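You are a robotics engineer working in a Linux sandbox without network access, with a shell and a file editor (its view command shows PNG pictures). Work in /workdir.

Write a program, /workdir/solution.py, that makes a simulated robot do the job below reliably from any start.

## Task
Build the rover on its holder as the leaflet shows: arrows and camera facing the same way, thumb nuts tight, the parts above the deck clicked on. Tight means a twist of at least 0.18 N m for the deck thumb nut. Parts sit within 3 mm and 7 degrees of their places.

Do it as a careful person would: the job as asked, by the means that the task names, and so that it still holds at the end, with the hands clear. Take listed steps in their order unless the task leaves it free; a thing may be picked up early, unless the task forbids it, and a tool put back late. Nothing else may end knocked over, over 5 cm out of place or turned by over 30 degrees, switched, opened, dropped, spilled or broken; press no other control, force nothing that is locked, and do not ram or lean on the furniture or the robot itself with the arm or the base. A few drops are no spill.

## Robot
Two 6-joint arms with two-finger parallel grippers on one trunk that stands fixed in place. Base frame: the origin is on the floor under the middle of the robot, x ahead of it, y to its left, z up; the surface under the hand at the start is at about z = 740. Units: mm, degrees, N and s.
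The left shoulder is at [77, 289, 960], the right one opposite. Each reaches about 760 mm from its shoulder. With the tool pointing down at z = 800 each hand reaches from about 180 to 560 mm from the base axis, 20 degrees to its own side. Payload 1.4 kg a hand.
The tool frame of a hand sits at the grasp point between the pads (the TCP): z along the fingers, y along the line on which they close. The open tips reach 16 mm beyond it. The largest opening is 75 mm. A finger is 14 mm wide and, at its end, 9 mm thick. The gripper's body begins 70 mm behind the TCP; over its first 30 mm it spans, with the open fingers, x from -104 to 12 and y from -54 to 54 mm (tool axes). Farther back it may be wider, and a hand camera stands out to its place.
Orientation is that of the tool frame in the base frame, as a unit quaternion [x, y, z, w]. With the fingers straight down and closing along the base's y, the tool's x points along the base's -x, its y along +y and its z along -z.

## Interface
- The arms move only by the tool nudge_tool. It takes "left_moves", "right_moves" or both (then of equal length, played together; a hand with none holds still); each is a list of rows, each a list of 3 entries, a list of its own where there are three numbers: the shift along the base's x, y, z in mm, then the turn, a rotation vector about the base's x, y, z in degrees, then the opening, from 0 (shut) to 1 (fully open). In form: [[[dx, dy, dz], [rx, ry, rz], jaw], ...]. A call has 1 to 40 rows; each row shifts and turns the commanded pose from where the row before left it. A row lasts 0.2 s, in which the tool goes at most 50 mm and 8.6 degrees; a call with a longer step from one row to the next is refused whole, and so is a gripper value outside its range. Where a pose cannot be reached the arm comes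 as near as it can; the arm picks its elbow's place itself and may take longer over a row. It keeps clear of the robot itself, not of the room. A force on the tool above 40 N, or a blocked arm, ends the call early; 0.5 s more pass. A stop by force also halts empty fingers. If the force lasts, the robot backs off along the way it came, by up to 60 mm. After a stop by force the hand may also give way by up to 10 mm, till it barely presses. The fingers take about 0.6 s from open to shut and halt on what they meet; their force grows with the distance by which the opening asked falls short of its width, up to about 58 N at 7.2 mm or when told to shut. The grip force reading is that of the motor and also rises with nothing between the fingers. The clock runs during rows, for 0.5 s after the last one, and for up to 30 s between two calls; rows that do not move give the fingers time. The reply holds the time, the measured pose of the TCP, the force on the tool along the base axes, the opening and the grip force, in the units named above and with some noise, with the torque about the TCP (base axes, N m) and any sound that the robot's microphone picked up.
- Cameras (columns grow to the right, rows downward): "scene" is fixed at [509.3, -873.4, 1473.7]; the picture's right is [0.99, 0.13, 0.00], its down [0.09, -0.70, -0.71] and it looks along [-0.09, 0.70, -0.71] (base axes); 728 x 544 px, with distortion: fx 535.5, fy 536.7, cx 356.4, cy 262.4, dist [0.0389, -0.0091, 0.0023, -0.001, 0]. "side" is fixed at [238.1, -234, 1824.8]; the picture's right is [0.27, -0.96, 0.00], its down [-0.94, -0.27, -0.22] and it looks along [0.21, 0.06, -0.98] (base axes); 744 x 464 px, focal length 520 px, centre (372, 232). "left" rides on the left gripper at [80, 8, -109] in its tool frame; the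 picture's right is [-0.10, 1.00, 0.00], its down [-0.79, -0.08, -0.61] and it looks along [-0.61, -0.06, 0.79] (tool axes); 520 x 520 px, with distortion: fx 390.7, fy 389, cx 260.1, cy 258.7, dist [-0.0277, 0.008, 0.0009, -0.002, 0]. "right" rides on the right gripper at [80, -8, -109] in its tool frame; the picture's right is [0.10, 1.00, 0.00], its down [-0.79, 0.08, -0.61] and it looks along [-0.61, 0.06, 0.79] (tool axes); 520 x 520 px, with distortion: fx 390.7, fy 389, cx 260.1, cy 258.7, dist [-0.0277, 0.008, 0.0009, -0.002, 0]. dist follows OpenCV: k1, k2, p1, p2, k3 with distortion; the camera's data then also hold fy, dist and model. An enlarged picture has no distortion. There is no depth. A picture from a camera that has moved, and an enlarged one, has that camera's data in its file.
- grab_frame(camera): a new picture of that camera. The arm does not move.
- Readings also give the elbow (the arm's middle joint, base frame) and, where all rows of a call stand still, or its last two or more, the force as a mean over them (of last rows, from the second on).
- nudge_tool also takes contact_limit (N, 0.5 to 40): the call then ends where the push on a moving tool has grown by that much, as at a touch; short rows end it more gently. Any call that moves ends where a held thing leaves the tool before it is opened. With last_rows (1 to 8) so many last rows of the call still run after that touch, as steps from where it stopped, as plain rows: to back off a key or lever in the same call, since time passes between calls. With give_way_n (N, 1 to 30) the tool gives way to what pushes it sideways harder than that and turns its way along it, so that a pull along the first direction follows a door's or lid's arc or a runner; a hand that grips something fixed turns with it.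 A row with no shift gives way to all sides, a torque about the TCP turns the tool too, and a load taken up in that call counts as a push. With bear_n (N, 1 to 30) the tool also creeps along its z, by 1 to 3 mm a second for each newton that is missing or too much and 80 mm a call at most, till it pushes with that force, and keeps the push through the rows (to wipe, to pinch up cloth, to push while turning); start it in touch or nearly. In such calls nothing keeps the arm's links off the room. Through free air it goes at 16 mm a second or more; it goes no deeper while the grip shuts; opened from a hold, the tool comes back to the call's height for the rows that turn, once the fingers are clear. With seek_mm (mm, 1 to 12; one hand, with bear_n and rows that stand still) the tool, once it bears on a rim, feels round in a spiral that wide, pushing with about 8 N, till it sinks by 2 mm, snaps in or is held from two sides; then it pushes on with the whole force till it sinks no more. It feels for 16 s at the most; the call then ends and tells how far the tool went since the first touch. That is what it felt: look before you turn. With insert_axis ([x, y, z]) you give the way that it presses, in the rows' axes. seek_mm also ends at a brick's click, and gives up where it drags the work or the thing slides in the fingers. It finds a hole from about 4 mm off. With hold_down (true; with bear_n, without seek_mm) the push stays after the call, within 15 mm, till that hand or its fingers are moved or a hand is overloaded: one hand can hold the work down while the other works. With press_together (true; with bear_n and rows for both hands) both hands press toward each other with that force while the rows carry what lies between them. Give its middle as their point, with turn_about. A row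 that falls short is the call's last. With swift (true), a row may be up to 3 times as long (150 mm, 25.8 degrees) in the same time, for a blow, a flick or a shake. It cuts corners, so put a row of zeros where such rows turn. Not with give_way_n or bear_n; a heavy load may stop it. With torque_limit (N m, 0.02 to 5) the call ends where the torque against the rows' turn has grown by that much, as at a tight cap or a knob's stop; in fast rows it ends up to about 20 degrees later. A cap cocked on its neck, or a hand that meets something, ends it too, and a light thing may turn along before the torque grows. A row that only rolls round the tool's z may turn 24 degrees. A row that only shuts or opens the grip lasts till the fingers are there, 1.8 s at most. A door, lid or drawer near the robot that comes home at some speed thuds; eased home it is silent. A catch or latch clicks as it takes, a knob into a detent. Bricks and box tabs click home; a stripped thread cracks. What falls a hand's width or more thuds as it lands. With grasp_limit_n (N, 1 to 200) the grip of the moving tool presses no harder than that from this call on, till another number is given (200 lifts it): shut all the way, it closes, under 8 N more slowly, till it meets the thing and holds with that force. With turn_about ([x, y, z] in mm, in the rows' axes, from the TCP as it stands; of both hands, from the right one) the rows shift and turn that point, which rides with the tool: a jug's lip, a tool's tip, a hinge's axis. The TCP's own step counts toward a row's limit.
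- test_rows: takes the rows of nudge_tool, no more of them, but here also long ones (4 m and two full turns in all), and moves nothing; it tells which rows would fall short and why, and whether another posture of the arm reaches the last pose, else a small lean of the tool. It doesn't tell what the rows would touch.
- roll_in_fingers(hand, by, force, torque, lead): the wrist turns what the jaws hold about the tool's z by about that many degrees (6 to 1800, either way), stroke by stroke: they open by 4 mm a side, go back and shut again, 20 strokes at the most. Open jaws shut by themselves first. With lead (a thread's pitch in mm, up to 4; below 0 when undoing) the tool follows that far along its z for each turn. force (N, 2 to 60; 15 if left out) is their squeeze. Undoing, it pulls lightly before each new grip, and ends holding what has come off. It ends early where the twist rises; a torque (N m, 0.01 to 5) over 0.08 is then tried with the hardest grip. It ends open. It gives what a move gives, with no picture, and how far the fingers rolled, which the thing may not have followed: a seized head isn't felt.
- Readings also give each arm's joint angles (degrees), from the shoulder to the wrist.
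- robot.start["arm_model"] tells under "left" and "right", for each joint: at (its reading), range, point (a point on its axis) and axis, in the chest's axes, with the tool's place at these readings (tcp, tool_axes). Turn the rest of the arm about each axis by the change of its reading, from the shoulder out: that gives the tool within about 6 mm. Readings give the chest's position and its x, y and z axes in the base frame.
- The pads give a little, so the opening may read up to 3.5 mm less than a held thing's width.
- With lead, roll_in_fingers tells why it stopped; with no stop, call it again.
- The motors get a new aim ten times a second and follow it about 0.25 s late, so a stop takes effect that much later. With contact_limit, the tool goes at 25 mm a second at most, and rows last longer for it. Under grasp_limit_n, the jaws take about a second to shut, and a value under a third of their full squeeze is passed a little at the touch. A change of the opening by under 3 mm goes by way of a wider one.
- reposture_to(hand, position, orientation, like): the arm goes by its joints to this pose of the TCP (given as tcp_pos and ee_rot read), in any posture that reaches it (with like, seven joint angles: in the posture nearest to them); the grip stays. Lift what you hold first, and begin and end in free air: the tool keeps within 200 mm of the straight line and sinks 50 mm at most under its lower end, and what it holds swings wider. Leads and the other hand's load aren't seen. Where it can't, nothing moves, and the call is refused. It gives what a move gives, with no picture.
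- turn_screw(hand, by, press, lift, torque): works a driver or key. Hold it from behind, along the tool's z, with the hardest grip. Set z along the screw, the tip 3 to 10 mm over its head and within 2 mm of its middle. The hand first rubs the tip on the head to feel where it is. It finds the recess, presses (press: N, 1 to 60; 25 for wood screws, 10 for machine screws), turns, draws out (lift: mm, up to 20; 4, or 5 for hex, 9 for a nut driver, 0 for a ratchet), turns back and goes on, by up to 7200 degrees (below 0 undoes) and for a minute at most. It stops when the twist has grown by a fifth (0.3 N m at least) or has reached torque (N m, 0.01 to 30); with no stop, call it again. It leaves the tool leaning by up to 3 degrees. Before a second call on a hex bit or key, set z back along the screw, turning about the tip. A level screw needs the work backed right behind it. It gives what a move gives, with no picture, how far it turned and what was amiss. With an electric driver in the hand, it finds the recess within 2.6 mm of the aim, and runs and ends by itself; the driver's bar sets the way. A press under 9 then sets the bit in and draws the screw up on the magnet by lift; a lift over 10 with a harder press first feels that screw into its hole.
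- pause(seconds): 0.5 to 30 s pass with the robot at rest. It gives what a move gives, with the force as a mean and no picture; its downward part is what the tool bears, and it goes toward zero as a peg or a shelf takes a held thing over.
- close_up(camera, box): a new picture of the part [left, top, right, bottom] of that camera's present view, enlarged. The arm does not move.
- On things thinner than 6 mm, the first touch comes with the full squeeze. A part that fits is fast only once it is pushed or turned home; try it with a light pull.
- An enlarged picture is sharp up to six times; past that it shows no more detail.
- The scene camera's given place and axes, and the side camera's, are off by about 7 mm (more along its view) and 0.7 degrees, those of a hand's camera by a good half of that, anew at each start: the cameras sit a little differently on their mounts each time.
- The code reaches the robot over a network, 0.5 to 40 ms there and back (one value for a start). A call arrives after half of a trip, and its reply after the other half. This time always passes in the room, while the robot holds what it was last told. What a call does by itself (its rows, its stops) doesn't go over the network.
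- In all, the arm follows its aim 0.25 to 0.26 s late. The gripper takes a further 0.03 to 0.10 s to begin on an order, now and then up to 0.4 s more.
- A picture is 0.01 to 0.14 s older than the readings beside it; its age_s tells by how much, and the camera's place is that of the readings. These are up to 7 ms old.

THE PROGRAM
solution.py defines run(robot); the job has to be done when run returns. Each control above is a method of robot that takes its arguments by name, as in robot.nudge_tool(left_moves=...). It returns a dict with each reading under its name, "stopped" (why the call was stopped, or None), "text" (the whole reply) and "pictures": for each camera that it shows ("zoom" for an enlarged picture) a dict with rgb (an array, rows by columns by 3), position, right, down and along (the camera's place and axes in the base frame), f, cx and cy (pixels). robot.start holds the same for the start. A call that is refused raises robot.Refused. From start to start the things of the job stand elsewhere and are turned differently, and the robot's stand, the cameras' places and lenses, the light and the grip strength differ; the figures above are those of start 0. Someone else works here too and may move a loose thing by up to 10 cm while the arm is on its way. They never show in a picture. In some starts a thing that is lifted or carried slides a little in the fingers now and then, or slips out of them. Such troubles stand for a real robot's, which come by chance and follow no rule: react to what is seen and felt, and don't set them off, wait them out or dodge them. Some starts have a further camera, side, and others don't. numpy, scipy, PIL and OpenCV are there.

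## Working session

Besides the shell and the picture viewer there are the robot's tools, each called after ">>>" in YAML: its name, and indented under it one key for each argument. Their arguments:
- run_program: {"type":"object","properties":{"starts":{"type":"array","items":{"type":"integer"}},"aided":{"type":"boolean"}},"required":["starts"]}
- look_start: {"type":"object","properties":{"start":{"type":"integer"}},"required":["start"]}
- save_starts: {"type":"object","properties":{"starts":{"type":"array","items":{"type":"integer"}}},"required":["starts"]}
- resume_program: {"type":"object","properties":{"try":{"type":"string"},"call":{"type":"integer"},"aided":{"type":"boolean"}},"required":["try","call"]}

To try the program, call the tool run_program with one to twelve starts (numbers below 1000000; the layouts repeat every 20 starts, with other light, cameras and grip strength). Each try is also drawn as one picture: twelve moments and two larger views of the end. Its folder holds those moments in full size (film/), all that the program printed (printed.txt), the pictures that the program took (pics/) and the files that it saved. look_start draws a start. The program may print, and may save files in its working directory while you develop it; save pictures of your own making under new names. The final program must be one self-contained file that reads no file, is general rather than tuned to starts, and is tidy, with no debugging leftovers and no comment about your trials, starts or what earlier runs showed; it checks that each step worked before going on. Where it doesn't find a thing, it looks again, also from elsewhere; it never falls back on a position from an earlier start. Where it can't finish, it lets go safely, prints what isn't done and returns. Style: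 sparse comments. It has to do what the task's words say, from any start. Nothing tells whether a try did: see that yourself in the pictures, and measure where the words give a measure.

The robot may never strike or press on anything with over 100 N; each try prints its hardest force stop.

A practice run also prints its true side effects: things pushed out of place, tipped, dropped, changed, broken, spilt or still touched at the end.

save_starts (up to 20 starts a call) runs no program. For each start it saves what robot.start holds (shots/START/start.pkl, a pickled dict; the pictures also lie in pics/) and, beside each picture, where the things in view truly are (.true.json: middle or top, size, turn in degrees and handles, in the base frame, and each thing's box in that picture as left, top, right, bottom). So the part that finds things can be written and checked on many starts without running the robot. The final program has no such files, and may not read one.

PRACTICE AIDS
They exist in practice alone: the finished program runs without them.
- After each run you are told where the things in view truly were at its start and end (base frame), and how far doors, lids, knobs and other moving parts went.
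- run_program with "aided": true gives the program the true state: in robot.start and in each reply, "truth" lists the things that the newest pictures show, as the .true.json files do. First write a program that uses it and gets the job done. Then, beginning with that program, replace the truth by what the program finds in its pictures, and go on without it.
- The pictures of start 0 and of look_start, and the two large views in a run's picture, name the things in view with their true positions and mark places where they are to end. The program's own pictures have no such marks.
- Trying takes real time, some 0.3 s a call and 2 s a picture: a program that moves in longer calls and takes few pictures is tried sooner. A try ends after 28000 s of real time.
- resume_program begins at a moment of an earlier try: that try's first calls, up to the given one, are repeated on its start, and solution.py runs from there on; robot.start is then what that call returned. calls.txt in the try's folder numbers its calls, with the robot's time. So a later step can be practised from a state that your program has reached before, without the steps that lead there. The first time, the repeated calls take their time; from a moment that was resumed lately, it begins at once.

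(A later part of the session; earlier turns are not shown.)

```bash
cd /workdir; cat src/45_world.py src/50_plan.py src/55_steps.py
```

```text
# ---------------------------------------------------------------- the world

CHEST = np.array([[x, y, z] for x, z in ((174, 795), (174, 815), (172, 832), (165, 846), (130, 848), (90, 848), (50, 848))
                  for y in range(-450, 451, 12)], float)


class Thing:
    def __init__(self, kind, T, trust=1.0):
        self.kind, self.shape, self.T, self.trust = kind, kind.shape, T, trust
        self.loose = kind in PINCHES
        self.failures = []

    @property
    def middle(self):
        return apply(self.T, self.shape.centre)


class World:
    """The things found so far, the points on the furniture, and a map of the table."""

    def __init__(self):
        self.things, self.furniture, self.doubts = [], CHEST, []
        self.fixtures = np.zeros(GRID.shape[:2], bool)
        self.open_table = np.zeros(GRID.shape[:2])

    def add(self, kind, fit):
        self.things.append(Thing(kind, fit.T, fit.score))
        return self.things[-1]

    def near(self, point, reach, without=()):
        return [t for t in self.things if t not in without and norm(t.middle - point) < reach + t.shape.radius]

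    def bodies(self, point=np.zeros(3), reach=np.inf, without=()):
        return [(t.shape, t.T) for t in self.near(point, reach, without)]

    def points(self, point, reach, spacing, without=()):
        X = np.vstack([self.furniture] + [apply(T, shape.cloud(spacing)) for shape, T in self.bodies(point, reach, without)])
        return X[norm(X - point) < reach]

    def chart(self, views):
        """Take the table's extent and the large things on it from the views; those rise toward their far side."""
        table = Map(views, self.bodies())
        self.fixtures = table.fixtures()
        points = [CHEST]
        for patch in regions(self.fixtures, 2000):
            xy = GRID[::4, ::4][patch[::4, ::4]]
            tops = np.minimum(70 + 1.73 * (norm(xy) - norm(xy).min()), 260)
            rim = ~(cv2.erode(patch.astype(np.uint8), disc(14)) > 0)[::4, ::4][patch[::4, ::4]]
            points += [np.c_[xy, TABLE + tops], np.c_[xy, TABLE + tops / 2][rim], np.c_[xy, TABLE + 8 + 0 * tops][rim]]
        self.furniture = np.vstack(points)
        self.open_table = CELL * distance_transform_edt(table.table & ~self.fixtures)

    def find_plate(self, views, kind):
        height = CHASSIS_TOP if kind is CHASSIS else TABLE + PLATE
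        for place in Map(views, self.bodies(), height).plates(kind.colour):
            for view in best_views(views, np.r_[place, height], 90)[:2]:
                fit = search(view, kind, place, 25, self.bodies())
                if fit.found > 0.4 and fit.match > 0.75:
                    return self.add(kind, fit)
        return None

    def find_rest(self, views):
        table = Map(views, (), TABLE + 12)
        strips = cv2.morphologyEx(np.uint8(table.share['beech'] > 0.3), cv2.MORPH_CLOSE, disc(9))
        for strip in regions(strips * (self.open_table > 20), 2000)[:1]:
            place = GRID[strip].mean(0)
            fits = [search(view, REST, place, 35, self.bodies()) for view in best_views(views, np.r_[place, TABLE], 70)[:3]]
            if fits:
                self.add(REST, max(fits, key=lambda fit: fit.found * fit.seen))

    def loose(self, kind):
        return [t for t in self.things if t.kind is kind and t.loose]

    def refit(self, view, thing, span):
        """Correct a thing's pose if the view shows it within span mm of where it was; gives the Fit."""
        others = self.bodies(thing.middle, 110, [thing])
        fit = settle(view, thing.kind, slide(view, thing.shape, [grounded(thing.kind, thing.T)], span, others)[0], others)
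        say('refit', thing.kind.name, pose_twist(inv(thing.T) @ fit.T), fit.found, fit.match, fit.seen, view=view, item=(thing.shape, fit.T))
        if convincing(fit):
            thing.T, thing.trust = fit.T, fit.score
        return fit

    def review(self, view, things):
        """Correct the things that the view shows, and forget those in whose place it shows the bare table."""
        for thing in things:
            if view.inside(view.project(thing.middle), 10) and not convincing(self.refit(view, thing, 10)):
                fit = Fit(view, thing.shape, thing.T, self.bodies(thing.middle, 110, [thing]))
                if thing.loose and fit.seen > 0.6 and fit.wooden > 0.7:
                    say('gone', thing.kind.name, thing.middle)
                    self.things.remove(thing)

    def notice(self, views, kinds=KIT, fallen=False):
        """Add the parts that the views show in unexplained places; what stays unexplained becomes a doubt."""
        doubts = []
        for _ in range(2):
            earlier, doubts = doubts, []
            table = Map(views, self.bodies(), TABLE + 12)
            for spot in table.spots(self.open_table > 12):
                if any(norm(spot[0] - other[0]) < 3 for other in earlier) or not self.identify(views, kinds, *spot, fallen):
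                    doubts.append(spot)
        self.doubts = [spot for spot in self.doubts if not on_map(table.count, spot[0])] + doubts

    def identify(self, views, kinds, place, area, colours, fallen):
        point = np.r_[place, TABLE + 12]
        near = self.bodies(point, 110)
        if any(shape.gap(apply(inv(T), [point]))[0] < 3 for shape, T in near):
            return False
        kinds = [kind for kind in kinds if colours[kind.colour] + colours['red'] * (kind is BUTTON) > 0.12
                 and area > 0.15 * kind.shape.radius ** 2]
        for view in best_views(views, point, 30, near)[:1] if kinds else ():
            fits = {kind: search(view, kind, place, 12 + np.sqrt(area) / 2, near, fallen) for kind in kinds}
            kind = max(fits, key=lambda k: gain(fits[k]))
            if convincing(fits[kind]):
                say('noticed', kind.name, fits[kind].T[:3, 3], fits[kind].T[2, :3], fits[kind].found, fits[kind].match, view=view, item=(kind.shape, fits[kind].T))
                return self.add(kind, fits[kind])
        return False


# ---------------------------------------------------------------- planning

STEEPEST = 64.0
HOVER = 38.0
SUPPLE = 44.0


@functools.lru_cache(maxsize=None)
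def field(shape):
    return Field(shape, *((1.0, 16) if shape is FINGER else (3.0, 45) if shape.radius > 80 else (1.5, 24)))


def in_frames(T, X):
    return (X.astype(np.float32) - T[:, None, :3, 3].astype(np.float32)) @ T[:, :3, :3].astype(np.float32)


def hand_room(T, gaps, fine, coarse):
    """How far the hand at the poses T is from the table and from points; its body counts as nearer than it is."""
    lowest = [(T[:, 2, None, :3] * shape.points).sum(-1) + T[:, 2, 3:] - TABLE for shape in (FINGER, BODY)]
    fingers = np.minimum(lowest[0], lowest[0] - 2 * T[:, 2, 1:2] * FINGER.points[:, 1]).min(1) - np.abs(T[:, 2, 1]) * gaps / 2
    X = in_frames(T, fine)
    X[..., 1] = np.abs(X[..., 1]) - np.reshape(gaps, (-1, 1)) / 2
    fingers = np.minimum(fingers, field(FINGER)(X).min(1, initial=15))
    body = np.minimum(lowest[1].min(1), field(BODY)(in_frames(T, coarse)).min(1, initial=42))
    return np.minimum(fingers, body / 2 - 2)


def link_room(arm, q, points):
    """The same for the wrist and the forearm."""
    joints = chain(arm.side, q)[0][:, 2:5]
    X = np.concatenate([np.linspace(joints[:, 0], joints[:, 1], 6, axis=1), joints[:, 2:]], 1)
    distance = np.minimum(cKDTree(points).query(X, distance_upper_bound=120)[0], X[..., 2] - TABLE)
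    return (distance.min(1) - 50) / 2


class Grasps:
    """Tool poses in a kind's frame: one row for each of its twins, one column for each sort of grasp."""

    def __init__(self, kind, poses, widths, costs):
        self.poses, self.widths, self.costs = kind.twins[:, None] @ np.array(poses), np.array(widths), np.array(costs)


@functools.lru_cache(maxsize=None)
def grasps_of(kind):
    poses, widths, costs = [], [], []
    for point, axis, width, cost in PINCHES[kind]:
        start = np.c_[np.roll(axis, -1), axis, np.roll(axis, 1)]
        for flip in (0, 180) if kind.period in (180, 360) else (0,):
            for R in start @ spin(1, np.arange(0, 360, 7.5)) @ spin(2, flip):
                for depth, extra in ((9, 0), (12.5, 0.35)):
                    poses.append(pose(point - depth * R[:, 2], R))
                    widths.append(width)
                    costs.append(cost + extra)
    poses, widths, own = np.array(poses), np.array(widths), kind.shape.cloud(4)
    X = in_frames(poses, own)
    body = field(BODY)(X).min(1)
    X[..., 1] = np.abs(X[..., 1]) - widths[:, None] / 2
    room = np.where(X[..., 1] > 1, field(FINGER)(X), 20).min(1)
    keep = (room > 2.5) & (body > 8)
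    return Grasps(kind, poses[keep], widths[keep], (costs + 0.8 * ramp(-room, -8, -2.5) ** 2)[keep])


def effort(arm, tools, rise=HOVER, steepest=STEEPEST, ease=45.0, care=0.6, least_bend=0):
    """The cost of tool poses by their slant, a stretched elbow and the joints' ends; infinite out of reach."""
    slant = np.arccos(np.clip(-tools[..., 2, 2], -1, 1)) / DEG
    cost = np.full(slant.shape, np.inf)
    able = slant < steepest
    low, high = (arm.rough_joints(shifted(tools[able], lift * UP)) for lift in (0, rise))
    spare, bend = np.minimum(leeway(low), leeway(high)), np.minimum(low[:, 2], high[:, 2])
    strain = ramp(-spare, -12, 0) ** 2 + 1.5 * ramp(-bend, -64, -27) ** 2
    blind = tools[able][:, 0] @ [56, 0, -76, 1] < 185
    cost[able] = np.where((spare > 1.5) & (bend > least_bend), (slant[able] / ease) ** 2 + care * strain + blind, np.inf)
    return cost


class Site:
    """A thing at a pose where it is to be taken or left, and the room that the hand has there."""

    def __init__(self, world, thing, T, way_out=(HOVER * UP,), favoured=None, grasps=None, turning=False, **limits):
        self.thing, self.T, self.way_out = thing, T, np.array(way_out)
        self.favoured, self.turning, self.limits = favoured, turning, limits
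        self.grasps = grasps or grasps_of(thing.kind)
        self.least = 0.3 if grasps else 1.5
        self.tools, middle = T @ self.grasps.poses, apply(T, thing.shape.centre)
        self.fine, self.coarse = world.points(middle, 125, 5, [thing]), world.points(middle, 420, 12, [thing])
        self.with_own = np.vstack([self.fine, apply(T, thing.shape.cloud(5))])
        self.efforts, self.rated, self.shunned = {}, {}, list(thing.failures)

    def effort(self, arm):
        if arm not in self.efforts:
            cost = effort(arm, self.tools, self.way_out[-1, 2], **self.limits)
            if self.turning:
                ahead = np.cumprod([np.roll(cost < np.inf, k, 0) for k in range(17)], 0).sum(0)
                cost += np.where(ahead > 3, 1.6 * ramp(-ahead, -17, -3) ** 2, np.inf)
            for tool in self.shunned:
                off = inv(tool) @ self.tools
                cost += 0.7 * (norm(off[..., :3, 3]) < 12) * (np.trace(off, axis1=-2, axis2=-1) > 3.85)
            if self.favoured is not None:
                cost += 0.4 * ramp(4 - np.trace(inv(self.favoured) @ self.tools, axis1=-2, axis2=-1), 0, 0.2)
            self.efforts[arm] = cost
        return self.efforts[arm]

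    def rate(self, arm, sort):
        """The cheapest use of one sort of grasp here: cost, twin, opening, and the way by which the empty hand comes."""
        if (arm, sort) not in self.rated:
            base, best = self.effort(arm)[:, sort], (np.inf, 0, 0, None)
            for twin in np.argsort(base):
                if base[twin] >= best[0] - 0.05:
                    break
                room, opening, way = self.room(arm, self.tools[twin, sort], self.grasps.widths[sort])
                cost = base[twin] + 1.5 * ramp(-room, -8, 0) ** 2
                if room > self.least and cost < best[0]:
                    best = (cost, twin, opening, way)
            self.rated[arm, sort] = best
        return self.rated[arm, sort]

    def room(self, arm, tool, width):
        shut = hand_room(tool[None], width, self.fine, self.coarse)[0]
        best = (-np.inf, 0, None)
        if shut < self.least:
            return best
        path = np.vstack([np.linspace(a, b, 4)[1:] for a, b in zip([np.zeros(3), *self.way_out], self.way_out)])
        shut = min(shut, hand_room(pose(tool[:3, 3] + path, tool[:3, :3]), width, self.fine, self.coarse).min(),
                   link_room(arm, arm.rough_joints(tool[None]), np.vstack([CHEST[:1], self.coarse]))[0])
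        for spare, way in itertools.product((17, 9), (HOVER * UP, -HOVER * tool[:3, 2])):
            opening = min(width + spare, SPAN)
            tools = pose(tool[:3, 3] + np.linspace(0, 1, 5)[:, None] * way, tool[:3, :3])
            room = min(shut, hand_room(tools, opening, self.with_own, self.coarse).min())
            if room > best[0] + 0.5 and leeway(arm.rough_joints(tools[-1])) > 0.5:
                best = (room, opening, way)
            if best[0] >= min(shut, 6.5):
                break
        return best


class Move:
    """One way to take a thing from one site and leave it at another with the same grasp."""

    def __init__(self, arm, sort, start, end):
        self.arm, self.thing, self.start, self.end = arm, start.thing, start, end
        self.cost, twin, self.opening, self.way_in = start.rate(arm, sort)
        self.grasp, self.width = start.grasps.poses[twin, sort], start.grasps.widths[sort]
        if self.cost < np.inf:
            self.cost += start.grasps.costs[sort] + self.end_at(end, sort, self.grasp)

    def end_at(self, site, sort, grasp):
        """Leave the thing at this site, if the hand has room there; gives the cost."""
        cost, twin, release, way_back = site.rate(self.arm, sort)
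        if cost < np.inf:
            self.end, self.goal, self.release, self.way_back = site, site.tools[twin, sort] @ inv(grasp), release, way_back
        return cost


def best_move(arms, start, end, limit=np.inf):
    """The cheapest Move between two sites that costs less than the limit, if there is one."""
    base = np.array([start.effort(arm).min(0) + end.effort(arm).min(0) + start.grasps.costs for arm in arms])
    best = None
    for k, sort in zip(*np.unravel_index(np.argsort(base, None), base.shape)):
        if base[k, sort] >= limit - 0.05:
            break
        move = Move(arms[k], sort, start, end)
        if move.cost < limit:
            best, limit = move, move.cost
    return best


def way_out(world, thing):
    """Shifts that take a thing off the table: straight up, else out from under what is over it first."""
    X = apply(inv(thing.T), world.points(thing.middle, thing.shape.radius + 100, 4, [thing]))
    back = thing.T[:3, :3].T

    def room(path):
        return field(thing.shape)(X - (path @ back.T)[:, None]).min(initial=20)

    least, rise = min(room(np.zeros((1, 3))), 3) - 0.1, np.linspace(4, HOVER, 9)[:, None] * UP
    if room(rise) >= least:
        return [HOVER * UP]
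    for length in (10, 20, 32, 46, 62):
        ends = spin(2, np.arange(0, 360, 15))[:, :, 0] * length + 1.5 * UP
        rooms = [room(end + rise) * (room(np.linspace(0.3, 1, 5)[:, None] * end) >= least - 1.5) for end in ends]
        if max(rooms) > 5:
            return [ends[np.argmax(rooms)], ends[np.argmax(rooms)] + HOVER * UP]
    return [HOVER * UP]


def free_places(world, thing, rover):
    """Places on the open table where a thing can be put down, clear of the others and of the rover."""
    xy = GRID[::8, ::8].reshape(-1, 2)
    radius = norm((thing.shape.points - thing.shape.centre)[:, :2] if thing.T[2, 2] > 0.9 else
                  thing.shape.points - thing.shape.centre).max()
    others = np.vstack([apply(T, shape.cloud(12))[:, :2] for shape, T in world.bodies(without=[thing])] +
                       [[spot[0]] for spot in world.doubts])
    room = np.minimum(np.minimum(cKDTree(others).query(xy)[0], norm(xy - rover[:2, 3]) - 128), on_map(world.open_table, xy))
    keep = (room > radius + 12) & (norm(xy[:, None] - SHOULDERS).min(1) < 560)
    return xy[keep], 0.5 * ramp(radius - room[keep], -45, -12)


def staged_move(world, arms, thing, start, seat, rover):
    """A Move to a place on the table from which the thing can go to its seat, or else one that brings it nearer to that."""
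    kind, grasps = thing.kind, start.grasps
    places, crowding = free_places(world, thing, rover)
    errand = crowding + (norm(places - thing.middle[:2]) + norm(places - rover[:2, 3])) / 1500
    middling = crowding + np.abs(norm(places[:, None] - SHOULDERS) - 380).sum(1) / 500
    finals = {arm: usable(seat, arm, seat.effort(arm).min(0) + grasps.costs, 6) for arm in arms}
    upright = max((kind.twins[:, 2, :3] @ thing.T[2, :3]))
    for down in sorted(kind.downs, key=lambda d: d[2]):
        for onward in (True, False) if down[2] == kind.downs[0, 2] else (False,):
            if not onward and -down[2] < upright + 0.3 and (down[2] != kind.downs[0, 2] or handy(thing)):
                continue
            order = np.argsort(errand if onward else middling)[:90 if onward else 25]
            yaws = np.arange(0, (kind.period or 1) if down[2] == -1 else 360, 20)
            poses = np.array([kind.resting(down, 0, 0, yaw) for yaw in yaws])
            poses = flat(0, 0, 0) @ pose(np.c_[places[order], 0 * order])[:, None] @ poses
            level = (np.arccos(np.clip(grasps.poses[..., :3, 2] @ down, -1, 1)).min(0) / DEG / 45) ** 2
            firsts = {arm: usable(start, arm, start.effort(arm).min(0) + grasps.costs + np.where(level < 2, level, np.inf), 10)
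                      for arm in arms}
            cost = (errand if onward else middling)[order, None] + cheapest(firsts, poses, grasps)
            if onward:
                cost = cost + cheapest(finals, poses, grasps)
            best, limit = None, np.inf
            for i, j in list(zip(*np.unravel_index(np.argsort(cost, None), cost.shape)))[:14]:
                if cost[i, j] >= limit - 0.15:
                    break
                site = Site(world, thing, poses[i, j])
                move = best_move(arms, start, site)
                after = move and onward and best_move(arms, site, seat)
                if move and (after or not onward):
                    total = (errand if onward else middling)[order[i]] + move.cost + (after.cost if onward else 0)
                    if total < limit:
                        best, limit = move, total
            if best:
                best.cost = limit + (0 if onward else 3)
                return best
    return None


def resting_site(world, arm, thing, rover, grasps):
    """A near place on the table where a thing can be left with the grasp that the hand has, upright if that can be."""
    kind = thing.kind
    places, crowding = free_places(world, thing, rover)
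    errand = crowding + norm(places - thing.middle[:2]) / 400
    order = np.argsort(errand)[:40]
    for down in sorted(kind.downs, key=lambda d: d[2]):
        poses = np.array([kind.resting(down, 0, 0, yaw) for yaw in range(0, 360, 20)])
        poses = pose(np.c_[places[order], 0 * order])[:, None] @ poses
        cost = errand[order, None] + cheapest({arm: {0: 0}}, poses, grasps)
        for i, j in list(zip(*np.unravel_index(np.argsort(cost, None), cost.shape)))[:25]:
            site = cost[i, j] < np.inf and Site(world, thing, poses[i, j], grasps=grasps)
            if site and site.rate(arm, 0)[0] < np.inf:
                return site
    return None


def handy(thing):
    return thing.T[2, 2] > 0.8 and norm(thing.middle[:2] - SHOULDERS).max() < 520


def usable(site, arm, base, count):
    """Some cheap sorts of grasp that work at a site, with their costs there."""
    found = {}
    for sort in np.argsort(base):
        if base[sort] == np.inf or len(found) == count:
            break
        if site.rate(arm, sort)[0] < np.inf:
            found[sort] = site.rate(arm, sort)[0] + site.grasps.costs[sort]
    return found


def cheapest(choices, poses, grasps):
    """For each pose of a thing, the least cost of reaching it with any of the arms' chosen sorts of grasp."""
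    cost = np.full(poses.shape[:-2], np.inf)
    for arm, sorts in choices.items():
        for sort, own in sorts.items():
            cost = np.minimum(cost, own + effort(arm, poses[..., None, :, :] @ grasps.poses[:, sort]).min(-1))
    return cost


def route(world, arm, q, held=None, hold=None):
    """Joint angles that lead to q, as low as leaves room for the hand and what it holds."""
    points = world.points(np.array([400, 0, 800]), 1000, 12, [held])
    between = arm.tool_at(np.linspace(arm.q, q, 3 + int(np.abs(q - arm.q).max() / 6)))
    ends = between[[0, -1], :3, 3]
    best = (-np.inf, None)
    for height in np.arange(ends[:, 2].min(), 1130, 20):
        up, down = (np.arange(12, height - z, 24)[:, None] * UP for z in ends[:, 2])
        across = shifted(between, np.maximum(height - between[:, 2, 3:], 0) * UP)
        tools = [shifted(between[0], d) for d in up] + list(across[1:-1]) + [shifted(between[-1], d) for d in down[::-1]]
        way = np.vstack([arm.nearest_joints(np.array(tools)), q])
        path = np.vstack([arm.q, way])
        steps = 1 + (norm(np.diff(arm.tool_at(path)[:, :3, 3], axis=0)) // 16).astype(int)
        path = np.vstack([np.linspace(a, b, n + 1)[:-1] for a, b, n in zip(path, path[1:], steps)] + [q])
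        tools = arm.tool_at(path)
        near = points[cKDTree(tools[:, :3, 3]).query(points, distance_upper_bound=420)[0] < 420]
        near = np.vstack([CHEST[:1], near])
        room = np.minimum(hand_room(tools, max(arm.gap, arm.jaw), near, near), link_room(arm, path, near))
        if held:
            T = tools @ hold
            lowest = apply(T, held.shape.points)[..., 2].min(1) - TABLE
            room = np.minimum(room, np.minimum(field(held.shape)(in_frames(T, near)).min(1), lowest) * 0.7)
        away = norm(tools[:, None, :3, 3] - ends) + np.abs(path[:, None] - path[[0, -1]]).max(-1)
        wanted = np.minimum(13, (room[[0, -1]] - 2.5 + 0.1 * away).min(1))
        margin = (room - wanted).min()
        if margin > best[0] + 0.5:
            best = (margin, way)
        if margin >= 0:
            return way
    return best[1]


# ---------------------------------------------------------------- the leaflet's steps

class Step:
    """Where the parts of a kind sit on their base, how deep they go in, and below what height they are surely in."""

    def __init__(self, kind, base, seats, depth, entered, **limits):
        self.kind, self.base, self.seats, self.depth, self.entered = kind, base, seats, depth, entered
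        self.hover, self.limits = depth + 22, {'steepest': 50, 'ease': 32, 'care': 1.4, **limits}

    def site(self, world, thing, T, **options):
        return Site(world, thing, T, [(self.depth + 12) * UP], **self.limits, **options)


STEPS = [
    Step(BATTERY, CHASSIS, [flat(0, -3.9, 0)], 8, 4.2),
    Step(DRIVE, CHASSIS, [flat(0, 0, 0, 120 * k) @ flat(0, 72.2, 0) for k in range(3)], 7.6, 4),
    Step(SPACER, CHASSIS, [pose(at) for at in STUDS], STUD_TOP, STUD_TOP - 5.5),
    Step(DECK, CHASSIS, [flat(0, 0, DECK_TOP)], 13.3, 8.5, ease=20),
    Step(NUT, DECK, [pose(at) for at in STUDS], 9.3, 7.5, ease=22, least_bend=SUPPLE, turning=True),
    Step(BUTTON, DECK, [flat(50, -22, 0)], 10, 8, ease=22, least_bend=SUPPLE, turning=True),
    Step(BOARD, DECK, [flat(0, 52, 4)], 7, 3.2),
    Step(MAST, DECK, [flat(0, -2, 0)], 23, 18),
    Step(CAMERA, MAST, [flat(0, 0, 86.2)], 9, 5),
]


def choose(world, arms, step, things, seats, rover):
    """The next Move toward filling one of the seats, and the seat's number if it ends there."""
    starts = {thing: Site(world, thing, thing.T, way_out(world, thing)) for thing in things}
    ends = {(thing, k): step.site(world, thing, T) for thing in things for k, T in seats.items()}
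    best, limit = (None, None), np.inf
    for (thing, k), end in ends.items():
        move = best_move(arms, starts[thing], end, limit)
        if move:
            best, limit = (move, k), move.cost
    for thing in sorted(things, key=lambda t: min(starts[t].effort(arm).min() for arm in arms)):
        if limit < 2.2:
            break
        k = min(seats, key=lambda k: min(ends[thing, k].effort(arm).min() for arm in arms))
        move = staged_move(world, arms, thing, starts[thing], ends[thing, k], rover)
        if move and move.cost + 0.6 < limit:
            return move, None
    return best
```

```bash
cd /workdir; cat src/65_seek.py src/70_skills.py src/75_fit_in.py src/80_main.py
```

```text
# ---------------------------------------------------------------- finding things again

class Lost(Exception):
    """A part is not where it was thought to be; it is the Thing as last known."""


class Seeker(Surveyor):
    def look(self, arm, point=None, radius=None):
        return Shot(arm, point, radius).view()

    def peer(self, point, distance, count):
        """Views of a point from some different sides."""
        for arm in sorted(self.arms, key=lambda a: norm(a.home[:3, 3] - point) - 150 * (a is self.active)):
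            choices = arm.vantages(point, distance, slants=(10, 25, 40, 52), rise=13)
            choices = choices[arm.tool_at(choices)[:, 2, 3] > TABLE + 0.4 * distance]
            if len(choices) and len(choices := self.roomy(arm, choices)):
                for q in spread(choices, count, arm.q):
                    self.travel(arm, q)
                    yield self.look(arm)
                return

    def lose(self, thing):
        self.world.things.remove(thing)
        return Lost(thing)

    def locate(self, arm, thing):
        """Look at a thing and at its neighbours."""
        world, view = self.world, self.look(arm)
        world.review(view, [t for t in world.near(thing.middle, 70, [thing]) if t.loose or t.kind is REST])
        if not convincing(world.refit(view, thing, 16)):
            fit = search(view, thing.kind, thing.middle, 30, world.bodies(thing.middle, 130, [thing]), fallen=True)
            say('search', fit.found, fit.match, fit.seen, view=view, item=(thing.shape, fit.T))
            if not convincing(fit):
                raise self.lose(thing)
            thing.T = fit.T
        world.notice([view])

    def hunting_views(self, kind, last):
        """Views of ever less likely places for a missing part."""
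        if last is not None:
            yield from self.peer(np.r_[last[:2], TABLE], 340, 3)
        for shift in (-10, 8):
            doubts = [spot for spot in self.world.doubts if spot[2][kind.colour] > 0.12]
            for place, _, _ in sorted(doubts, key=lambda spot: -spot[2][kind.colour])[:5]:
                yield from self.peer(np.r_[place, TABLE], 240, 1)
            for arm in self.arms:
                yield from (shot.view() for shot in self.sweep(arm, shift))
            for way in range(shift, 360 + shift, 60):
                yield from self.peer(apply(self.chassis.T, spin(2, way) @ [110, 0, -28]), 280, 1)

    def hunt(self, kind, count, last=None):
        """Look round until so many loose parts of the kind are known; tells whether they are."""
        world, views = self.world, []
        for view in self.hunting_views(kind, last):
            views.append(view)
            say('hunt', kind.name, view=view)
            world.review(view, [t for t in world.near(view.T[:3, 3], 400) if t.loose])
            if kind is DECK:
                world.find_plate(views[-3:], DECK)
            else:
                world.notice([view], [kind], fallen=True)
            if len(world.loose(kind)) >= count:
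                return True
        return False


# ---------------------------------------------------------------- taking and leaving things

def centred(hold, grasp):
    """The nearest pose in the hand that the closed fingers allow."""
    off = pose_twist(hold @ grasp)
    return twist_pose(off * [1, 0, 1, 0, 1, 0]) @ inv(grasp)


def close(A, B, shift, turn):
    off = pose_twist(inv(A) @ B)
    return norm(off[:3]) < shift and norm(off[3:]) < turn


class Handler(Seeker):
    def approach(self, move):
        """Bring the open hand over the thing and look; gives the move as it can be made from there."""
        arm, thing = move.arm, move.thing
        self.use(arm)
        for _ in range(3):
            above = shifted(thing.T @ move.grasp, move.way_in + 22 * UP)
            arm.jaw = min(move.opening + 10, SPAN)
            if not self.travel(arm, arm.nearest_joints(above[None])[0]):
                break
            self.locate(arm, thing)
            move = best_move([arm], Site(self.world, thing, thing.T, way_out(self.world, thing), above), move.end)
            if move is None or close(above, shifted(thing.T @ move.grasp, move.way_in + 22 * UP), 22, 18):
                return move
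        thing.failures.append(thing.T @ move.grasp)
        return None

    def reach(self, move):
        """Lower the fingers round the thing; tells whether they stand well."""
        arm, thing = move.arm, move.thing
        arm.jaw = move.opening
        arm.glide([shifted(thing.T @ move.grasp, share * move.way_in) for share in (1, 0.7, 0.35)], 50)
        for tolerance in (0, 1, 1.3, 1.8):
            view, others = self.look(arm), self.world.bodies(thing.middle, 110, [thing])
            prior = information(thing.T, (2, 2, 1), (1, 1, 2), about=thing.shape.centre)
            fit = refine(view, thing.shape, thing.T, prior, blockers=others, reaches=(12, 8, 5, 4, 3, 2.5))
            off = pose_twist(inv(arm.tool) @ fit.T @ move.grasp)
            say('at grasp', off, fit.found, fit.match, view=view, item=(thing.shape, fit.T))
            if fit.found < 0.35 or fit.match < 0.4 or arm.stopped or tolerance and off[2] > 7:
                return False
            thing.T = fit.T
            if np.all(np.abs(off) < tolerance * np.array([2, 2.2, 2, 2.5, 4, 2.5])):
                return True
            arm.glide([thing.T @ move.grasp], 25)
        return False

    def take(self, move):
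        """Pick the thing up; tells whether the hand has it."""
        move = self.approach(move)
        if move is None:
            return False
        arm, thing = move.arm, move.thing
        if self.reach(move):
            self.hold = centred(inv(arm.tool) @ thing.T, move.grasp)
            arm.set_jaw(0)
            say('closed', arm.gap - move.width)
            if -4.5 < arm.gap - move.width < 3:
                self.held, self.move = thing, move
                arm.load = (WEIGHTS.get(thing.kind, 0.15), apply(self.hold, thing.shape.centre))
                arm.glide([shifted(arm.tool, shift) for shift in move.start.way_out], hold=0)
                self.check_grip()
                return True
            arm.set_jaw(move.opening)
        thing.failures.append(thing.T @ move.grasp)
        arm.glide([shifted(arm.tool, move.way_in)])
        return False

    def check_grip(self):
        arm, thing = self.active, self.held
        thing.T = arm.tool @ self.hold
        if arm.gap < self.move.width - 7:
            self.held, arm.load = None, NO_LOAD
            raise self.lose(thing)

    def carry(self, T):
        """Bring the held thing to a pose, or as near to it as the arm can."""
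        arm = self.active
        self.travel(arm, arm.nearest_joints((T @ inv(self.hold))[None])[0])
        self.check_grip()

    def lower(self, goal, heights, speed):
        """Move the held thing straight through some heights over its goal; gives its offset from that."""
        self.active.glide([shifted(goal, z * UP) @ inv(self.hold) for z in heights], speed, point=goal[:3, 3])
        self.check_grip()
        off = np.r_[self.held.T[:3, 3] - goal[:3, 3], pose_twist(inv(goal) @ self.held.T)[3:]]
        say('   at', off)
        return off

    def measure_hold(self, view):
        """Find how the thing sits in the fingers now; tells whether the view showed that."""
        arm, thing, grasp = self.active, self.held, self.move.grasp
        tool, others = arm.tool, self.world.bodies(thing.middle, 60, [thing])

        def pulled(hold):
            T = tool @ centred(hold, grasp)
            prior = information(T, (3, 0.6, 3), (0.8, 4, 0.8), tool[:3, :3], grasp[:3, 3])
            return refine(view, thing.shape, tool @ hold, prior, T, others, (10, 7, 5, 4, 3, 2.5))

        fit = pulled(self.hold)
        if fit.found < 0.62:
            turns = pose((0, 0, 9)) @ pose(R=spin(1, np.arange(-48, 49, 6))) @ pose((0, 0, -9))
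            poses = slide(view, thing.shape, tool @ turns @ self.hold, 14, level=False)[:4]
            other = max((pulled(inv(tool) @ T) for T in poses), key=lambda f: f.found)
            fit = other if other.found > max(fit.found + 0.08, 0.5) else fit
        say('hold', pose_twist(inv(tool) @ fit.T @ grasp), fit.found, fit.match, fit.seen, view=view, item=(thing.shape, fit.T))
        if fit.found > 0.35:
            self.hold, thing.T = inv(tool) @ fit.T, fit.T
        return fit.found > 0.35

    def as_held(self):
        """The grasp that the hand really has."""
        return Grasps(self.held.kind, [inv(self.hold)], [self.move.width], [0])

    def open_hand(self):
        arm = self.active
        arm.load = NO_LOAD
        arm.relax()
        arm.set_jaw(self.move.release)
        self.held = None

    def let_go(self):
        self.open_hand()
        self.active.glide([shifted(self.active.tool, self.move.way_back)])

    def put_down(self, planned=True):
        """Leave the held thing on the table: where the move meant it to go if that can be, else at the nearest free place."""
        arm, thing, move = self.active, self.held, self.move
        for _ in range(3):
            if not planned:
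                site = resting_site(self.world, arm, thing, self.chassis.T, self.as_held())
                if site is None:
                    raise Unfinished(f'there is no place to put the {thing.kind.name} down')
                move.end_at(site, 0, inv(self.hold))
            before = self.hold
            self.carry(shifted(move.goal, 30 * UP))
            self.measure_hold(self.look(arm))
            planned = close(before, self.hold, 6, 6)
            if planned:
                break
        self.lower(move.goal, (16, -5), 30)
        self.let_go()
        thing.T, thing.failures = pose(np.r_[thing.T[:2, 3], move.goal[2, 3]], move.goal[:3, :3]), []


# ---------------------------------------------------------------- fitting parts

PROBES = [(0, 0)] * 3 + [radius * spin(2, way)[:2, 0] for radius, first in ((1.3, 0), (2.4, 45))
                         for way in first + np.array([0, 180, 90, 270])]
TIGHT = 0.3


class Fitter(Handler):
    def sight(self, view, base, goal):
        """The goal as this arm must reach for it, going by where the view shows its base."""
        others = self.world.bodies(base.middle, 60, [base])
        prior = information(base.T, (3, 3, 2), (0.4, 0.4, 0.6), about=apply(inv(base.T), goal[:3, 3]))
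        fit = refine(view, base.shape, base.T, prior, blockers=others, reaches=(12, 9, 6, 4, 3, 2.5), count=500)
        if fit.found < 0.45:
            T = slide(view, base.shape, [base.T], 9, others)[0]
            other = refine(view, base.shape, T, prior, base.T, others, (9, 6, 4, 3, 2.5), 500)
            fit = max(fit, other, key=lambda f: f.found)
        say('base', pose_twist(inv(goal) @ fit.T @ inv(base.T) @ goal), fit.found, fit.seen, view=view, item=(base.shape, fit.T))
        return fit.T @ inv(base.T) @ goal if fit.found > 0.3 else None

    def rehearse(self, step, base, move):
        """Sight the base from where the hand will hold a part that hides it."""
        arm = move.arm
        self.travel(arm, arm.nearest_joints(shifted(move.goal @ move.grasp, step.hover * UP)[None])[0])
        goal = self.sight(self.look(arm), base, move.goal)
        if goal is not None:
            move.end = step.site(self.world, move.thing, goal, favoured=goal @ move.grasp)

    def goal_in(self, view, base):
        return self.move.goal if self.held.kind is DECK else self.sight(view, base, self.move.goal)

    def line_up(self, step, base):
        """Hold the thing over its seat and measure both; gives the goal, or None if this grasp will not do."""
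        arm, thing, move = self.active, self.held, self.move
        for _ in range(3):
            if not close(thing.T, shifted(move.goal, step.hover * UP), 9, 4):
                self.carry(shifted(move.goal, step.hover * UP))
            view = self.look(arm)
            if not self.measure_hold(view):
                return None
            site = step.site(self.world, thing, move.end.T, favoured=move.goal @ inv(self.hold), grasps=self.as_held())
            if move.end_at(site, 0, inv(self.hold)) == np.inf:
                return None
            if close(thing.T, shifted(move.goal, step.hover * UP), 12, 9):
                return self.goal_in(view, base)
        return None

    def insert(self, step, base):
        """Put the held thing into its seat and make it fast; tells whether that worked."""
        arm, thing, bias = self.active, self.held, np.zeros(3)
        finish = {NUT: self.screw, BUTTON: self.twist_on}.get(step.kind, self.press_home)
        for probe in PROBES:
            goal = self.line_up(step, base)
            if goal is None:
                return False
            arm.sounds = ''
            off = self.lower(shifted(goal, np.r_[probe, 0] + bias), (step.depth + 10, step.depth - 8), 25)
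            if off[2] < step.entered and norm(off[:2] + probe + bias[:2]) < 4.5:
                if finish(step, base, pose(np.r_[thing.T[:2, 3], goal[2, 3]], goal[:3, :3])):
                    return True
                arm.relax()
            else:
                bias[:2] -= 0.4 * np.clip(off[:2] + bias[:2], -2, 2)
            self.lower(pose(np.r_[thing.T[:2, 3], goal[2, 3]], thing.T[:3, :3]), [step.hover], 60)
        return False

    def press_home(self, step, base, goal):
        """Guide the entered thing down and press it in; on the deck it must click and bear a light pull."""
        arm, thing = self.active, self.held
        for height in (step.depth - 22, -1):
            if -2 < height < thing.T[2, 3] - goal[2, 3] - 4:
                off = self.lower(goal, [height], 35)
                if off[2] > height + 5.5 or norm(off[:2]) > 4.5:
                    return False
        for force in (4,) if step.base is CHASSIS else (7, 11, 16):
            if 'snap' not in arm.sounds:
                arm.push(-force * UP, goal[:3, 3])
                self.check_grip()
        if not self.seated(base):
            return False
        return step.base is CHASSIS or self.bears_pull(goal)

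    def bears_pull(self, goal):
        arm = self.active
        arm.relax()
        before = arm.tool[2, 3]
        arm.glide([shifted(arm.tool, 7 * UP)], 20)
        self.check_grip()
        rise = arm.tool[2, 3] - before
        say('pull', rise, arm.sounds)
        arm.relax()
        return rise < 3.5

    def seated(self, base):
        view = self.look(self.active)
        self.measure_hold(view)
        goal = self.goal_in(view, base)
        off = pose_twist(inv(self.move.goal if goal is None else goal) @ self.held.T)
        say('seated', off)
        return norm(off[:2]) < 3.5 and off[2] < 3.2 and norm(off[3:5]) < 3.5

    def arc(self, goal, grasp):
        """Joint angles for the longest clockwise turn about the goal's axis, in steps of 3 degrees."""
        arm, site = self.active, self.move.end
        tools = goal @ pose(R=spin(2, np.arange(240, -241, -3.0))) @ grasp
        q = arm.joints_for(tools)
        room = hand_room(tools, self.move.width + 12, site.fine, site.coarse)
        ends = np.r_[-1, np.nonzero((leeway(q) < 3) | (room < min(1, room[80] - 0.5)))[0], len(q)]
        return q[ends[ends < 80].max() + 1:ends[ends > 80].min()]

    def ahead(self, arc):
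        """What is left of an arc."""
        return arc[np.argmin(np.abs(arc[:, 5] - self.active.q[5])) + 1:]

    def twist_on(self, step, base, goal):
        """Turn the button on its peg until its square socket drops over that."""
        for turn in range(0, 106, 7):
            aim = goal @ flat(0, 0, 0, -turn)
            if leeway(self.active.joints_for(aim @ inv(self.hold))) < 1:
                break
            if self.lower(aim, [1], 25)[2] < 3.2:
                return self.press_home(step, base, aim)
        return False

    def screw(self, step, base, goal):
        """Start the nut on its thread, then run it down stroke by stroke and tighten it."""
        arm, move = self.active, self.move
        arm.go(self.ahead(self.arc(shifted(goal, 2 * UP), inv(self.hold))), 100, torque_limit=0.15)
        self.check_grip()
        if not self.bears_pull(goal):
            return False
        self.held.T, turned = goal, 0
        arc = self.arc(shifted(goal, 2 * UP), move.grasp)
        while turned < 3600:
            self.open_hand()
            arm.go(arc[len(arc) - len(self.ahead(arc)) - 1::-1], 100)
            arm.set_jaw(0)
            say('regrip', arm.gap - move.width, turned, (arm.tool @ inv(move.grasp))[:3, 3] - goal[:3, 3])
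            if abs(arm.gap - move.width) > 5:
                raise self.lose(move.thing)
            turned += 3 * len(arc)
            while len(self.ahead(arc)) > 2 and not arm.go(self.ahead(arc), 100, torque_limit=0.15):
                if self.tighten(arc):
                    return True
        raise Unfinished('a thumb nut did not get tight')

    def tighten(self, arc):
        arm = self.active
        for n in range(40):
            if len(self.ahead(arc)) < 2:
                return False
            aim = self.ahead(arc)[1]
            arm.follow([aim], hold=3)
            say('tighten', arm.q[5], arm.aim[5] - arm.q[5], 100 * arm.torque, arm.gap)
            if arm.torque[2] > TIGHT + 0.12:
                return True
        return False


# ---------------------------------------------------------------- the job

class Job(Fitter):
    def __init__(self, robot):
        super().__init__(robot)
        self.fitted = {}

    def base_of(self, step):
        return self.chassis if step.base is CHASSIS else self.fitted[step.base, 0]

    def open_seats(self, step):
        return {k: self.base_of(step).T @ seat for k, seat in enumerate(step.seats) if (step.kind, k) not in self.fitted}

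    def advance(self, step):
        """Fit one part, or at least bring it where it can be fitted from."""
        world, base, seats = self.world, self.base_of(step), self.open_seats(step)
        if not world.loose(step.kind) and not self.hunt(step.kind, 1):
            raise Unfinished(f'a {step.kind.name} was not found')
        move, k = choose(world, self.arms, step, world.loose(step.kind), seats, self.chassis.T)
        if move is None:
            raise Unfinished(f'a {step.kind.name} lies where no hand can take it')
        thing = move.thing
        say('==', step.kind.name, thing.middle, move.arm.name, 'seat', k, move.cost, angle((thing.T @ move.grasp)[:3, 2], -UP), angle((move.goal @ move.grasp)[:3, 2], -UP), self.arms[0].robot.t)
        if step.kind is DECK and k is not None:
            self.rehearse(step, base, move)
        if not self.take(move):
            return
        if k is not None and self.insert(step, base):
            self.let_go()
            thing.T, thing.loose, self.fitted[step.kind, k] = seats[k], False, thing
        else:
            self.put_down(planned=k is None)

    def carry_out(self, step):
        for _ in range(8 + 6 * len(step.seats)):
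            checkpoint(self, step)
            if not self.open_seats(step):
                return
            try:
                self.advance(step)
            except Lost as lost:
                say('LOST', step.kind.name, lost.args[0].middle)
                count = len(self.open_seats(step))
                if len(self.world.loose(step.kind)) < count:
                    self.hunt(step.kind, len(self.world.loose(step.kind)) + 1, lost.args[0].middle)
        raise Unfinished(f'the {step.kind.name} could not be fitted')

    def build(self):
        for step in STEPS:
            self.carry_out(step)
```

```bash
cd /workdir; cat src/60_survey.py; cat tools/harness.py; cat /tmp/stub.py
```

```text
# ---------------------------------------------------------------- looking over the table

PARK = np.array([-30, 5, 100, 75, 90, -30.0])


class Unfinished(Exception):
    pass


def stance(arm, turn, reach, height, slant):
    place = pose([60, -300 * arm.side, 0]) @ flat(0, 0, 0, arm.side * turn)
    return solve(arm.side, place @ pose((reach, 0, height), spin(1, 180 - slant)))


def spread(choices, count, first):
    """Some joint angles that differ widely, in an order that makes short moves."""
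    weights = np.array([1, 1, 1, 1.5, 1.5, 0.7])
    chosen = [choices[np.argmin(norm((choices - first) * weights))]]
    while len(chosen) < count:
        chosen.append(choices[np.argmax(np.min([norm((choices - q) * weights) for q in chosen], 0))])
    ordered = [chosen.pop(0)]
    while chosen:
        ordered.append(chosen.pop(int(np.argmin([norm((q - ordered[-1]) * weights) for q in chosen]))))
    return ordered


class Shot:
    """A picture kept with the arm's readings, so that it can be placed again once the arm is better known."""

    def __init__(self, arm, point=None, radius=None):
        self.arm, self.picture = arm, arm.snap(point, radius)
        self.q, self.strain, self.gap = arm.q.copy(), arm.strain(), round(arm.gap)

    def view(self):
        tool = self.arm.tool_at(self.q, self.strain)
        return View(self.picture, tool @ self.arm.camera, self.arm.wood, [(hand_shape(self.gap), tool)])


class Surveyor:
    """Finds the things, and how the arms differ from their readings."""

    def __init__(self, robot):
        self.arms, self.world = [Arm(robot, 'left'), Arm(robot, 'right')], World()
        self.active = self.chassis = self.held = self.hold = None

    def use(self, arm):
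        if self.active not in (None, arm):
            self.travel(self.active, PARK)
            arm.refresh(0)
        self.active = arm

    def travel(self, arm, q):
        self.use(arm)
        arm.refresh()
        q = np.clip(q, LOWER + [1, 1, 3, 1, 1, 1], UPPER - 1)
        return arm.go(route(self.world, arm, q, self.held, self.hold), 150 if self.held else 200, hold=3)

    def sweep(self, arm, shift=0.0):
        """Pictures along a near arc and then a far one, which stays over the table that the near one showed."""
        shots, first = [], -38 if arm.side > 0 else -12
        for turn in np.linspace(first, 45, 3) + shift:
            self.travel(arm, stance(arm, turn, 270, 1015, 0))
            shots.append(Shot(arm))
        if arm.wood is None:
            arm.wood = wood_hue([shot.picture for shot in shots])
            self.find_fingers(shots[0])
        table = ConvexHull(np.vstack([GRID[Map([shot.view() for shot in shots]).table], CHEST[:, :2], [[300, 300], [300, -300]]]))
        for turn in np.linspace(50, first, 4 if arm.side > 0 else 3) + shift:
            for reach in (380, 320, 260):
                q = stance(arm, turn, reach, 1060, 20)
                if (apply(arm.tool_at(q), BODY.points)[:, :2] @ table.equations[:, :2].T + table.equations[:, 2]).max() < 15:
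                    break
            self.travel(arm, q)
            shots.append(Shot(arm))
        return shots

    @staticmethod
    def find_fingers(shot):
        arm, hand = shot.arm, hand_shape(shot.gap)
        view, nominal = View(shot.picture, np.eye(4), arm.wood), inv(arm.mount)
        T = slide(view, Shape(hand.solids[:4]), [nominal], 10, level=False)[0]
        fit = refine(view, hand, T, information(T, 4, 0.25, about=arm.mount[:3, 3]), nominal)
        if fit.found > 0.6:
            arm.camera = inv(fit.T)

    def roomy(self, arm, choices, least=14):
        """Those of the joint angles at which hand and arm are well clear of everything."""
        points = self.world.points(np.array([400, 0, 800]), 1000, 12)
        tools = arm.tool_at(choices)
        room = np.minimum(hand_room(tools, SPAN, points, points), link_room(arm, choices, points))
        return choices[room > least]

    def calibrate(self, arm):
        """Look at the chassis from several sides; its first sighting fixes the frame for both arms."""
        centre = self.chassis.T[:3, 3]
        choices = np.vstack([arm.vantages(centre, distance, rise=5) for distance in (260, 320)])
        choices = self.roomy(arm, choices[arm.tool_at(choices)[:, 2, 3] > TABLE + 160])
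        sightings, shots = [], []
        for count in (6, 5):
            for q in spread(choices, count, arm.q) if len(choices) and len(sightings) < 5 else ():
                self.travel(arm, q)
                shot = Shot(arm, centre, 150 if sightings else 170)
                shots.append(shot)
                view, T = shot.view(), self.chassis.T
                poses = [T @ flat(0, 0, 0, yaw) for yaw in (-6, -3, 0, 3, 6)]
                T = slide(view, CHASSIS.shape, poses, 45, level=False)[0]
                fit = refine(view, CHASSIS.shape, T, information(T, 10, 3), reaches=(14, 10, 8, 6, 4, 3, 2.5))
                if fit.found > 0.38 and fit.seen > 0.4:
                    sightings.append((shot.q, shot.strain, inv(view.T) @ fit.T, self.chassis.T))
                    arm.calibrate(sightings)
                    self.chassis.T = self.chassis.T @ inv(fit.T) @ by_arrow(view, CHASSIS, fit.T)
        if len(sightings) < 3:
            raise Unfinished(f'the {arm.name} camera could not make out the chassis')
        return shots

    def survey(self):
        for arm in self.arms:
            arm.synchronise()
            arm.go(PARK)
        shots = []
        for shift in (0, -14, 10):
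            shots += [shot for arm in self.arms for shot in self.sweep(arm, shift)]
            self.chassis = self.world.find_plate([shot.view() for shot in shots], CHASSIS)
            if self.chassis:
                break
        else:
            raise Unfinished('the chassis was not found')
        self.chassis.T = flat(*self.chassis.T[:2, 3], CHASSIS_TOP, yaw_of(self.chassis.T))
        self.world.find_plate([shot.view() for shot in shots], DECK)
        self.world.chart([shot.view() for shot in shots])
        for arm in self.arms[::-1]:
            shots += self.calibrate(arm)
        self.take_stock([shot.view() for shot in shots])

    def take_stock(self, views):
        world = self.world
        world.things, world.doubts = [t for t in world.things if not t.loose and t.kind is not REST], []
        if not any(t.kind is DECK for t in world.things):
            world.find_plate(views, DECK)
        world.chart(views)
        world.find_rest(views)
        world.notice(views)


import sys,os,pickle,copyreg,time,json,traceback,io
import lib
from lib import *
np.set_printoptions(suppress=True,precision=2,linewidth=170)
NAMED={k:v for k,v in vars(lib).items() if isinstance(v,Kind)}
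NAMED.update({k+'.shape':v.shape for k,v in list(NAMED.items())})
IDS={id(v):k for k,v in NAMED.items()}
class Pk(pickle.Pickler):
    def persistent_id(self,o):
        if isinstance(o,Spy): return 'robot'
        return IDS.get(id(o))
def dump(o,f):
    with open(f,'wb') as h: Pk(h).dump(o)
def load(f,robot=None):
    class U(pickle.Unpickler):
        def persistent_load(self,k): return robot if k=='robot' else NAMED[k]
    return U(open(f,'rb')).load()
class Spy:
    def __init__(s,robot,n=0): s.r=robot; s.n=n; s.start=robot.start; s.Refused=robot.Refused; s.t=robot.start.get('time',0); s.log=[]
    def __getattr__(s,k):
        f=getattr(s.r,k)
        def g(**kw):
            s.n+=1; r=f(**kw); s.t=r.get('time',s.t); s.last=r if 'left_tcp_pos' in r else s.last
            s.log.append((s.n,k,kw,{a:b for a,b in r.items() if a!='pictures'}))
            if k not in('close_up','grab_frame') and heard(r['text']): say(k,'TEXT',heard(r['text']))
            return r
        return g
CUR={}
START=int(os.getcwd().split('start')[1]) if '_start' in os.getcwd() else None
def fmt(x):
    if isinstance(x,np.ndarray): return '['+' '.join(f'{v:.1f}' for v in x.ravel())+']'
    return f'{x:.2f}' if isinstance(x,(float,np.floating)) else str(x)
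def say(*a,view=None,item=None):
    spy=CUR.get('spy'); n=spy.n if spy else 0; line=f'{n} '+' '.join(map(fmt,a))
    if 'log' in CUR: CUR['log'].write(line+'\n'); CUR['log'].flush()
    else: print(line)
    if view is not None and spy:
        os.makedirs('views',exist_ok=True); V=CUR.setdefault('view',[None,[]])
        if V[0] is not view: V[:]=[view,[]]
        V[1].append((line,item)); dump((dict(rgb=view.rgb,f=view.f[0],fy=view.f[1],cx=view.c[0]+.5,cy=view.c[1]+.5),view.T,view.wood,view.blockers,V[1]),f'views/{n}.pkl')
def checkpoint(job,step=None):
    if 'spy' in CUR: dump(job,f"ck{CUR['spy'].n}.pkl")
def heard(t): return ' '.join(l for l in t.split('\n') if not l.startswith(('left_','right_','left joints','right joints','time','chest','stops so')))[:400]
lib.heard=heard; lib.say=say; lib.checkpoint=checkpoint
def getview(run,n):
    p,T,w,bl,items=load(f'/workdir/runs/{run}/views/{n}.pkl'); return View(p,T,w,bl),items
def begin(robot):
    """a Job, fresh or from the checkpoint named in /workdir/resume.txt (run call)"""
    CUR['log']=open('say.txt','w')
    if robot.start['time']>0:
        run,n=[l.split() for l in open('/workdir/resume.txt') if l.split()[0].endswith(f'start{START}')][-1]; spy=CUR['spy']=Spy(robot,int(n)); f=f'/workdir/runs/{run}/ck{n}.pkl'
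        if os.path.exists(f): job=load(f,spy)
        else:
            job=load(f"/tmp/w{run.split('start')[1]}.pkl",spy)
        job.__class__=Job; job.__dict__.setdefault('fitted',{}); job.__dict__.setdefault('held',None); job.__dict__.setdefault('hold',None)
        for a in job.arms:
            a.robot=spy; a.sounds=''; a.read(robot.start); a.__dict__.pop('sag',None); a.__dict__.setdefault('load',(0.,np.zeros(3)))
    else:
        spy=CUR['spy']=Spy(robot); job=Job(spy); job.survey()
    return job
def finish():
    spy=CUR['spy']; dump(spy.log,'calls.pkl'); print('calls',spy.n,'cpu',round(time.process_time()))
import sys; sys.path[:0]=['/workdir','/workdir/tools']
from harness import *
def run(robot):
    try:
        job=begin(robot)
        if robot.start['time']>0:
            for a in job.arms: a.synchronise()
        job.build(); job.travel(job.active,PARK); print('DONE')
    except Unfinished as e: print('UNFINISHED',e)
    except Exception: print(traceback.format_exc()[-500:])
    finish()
```

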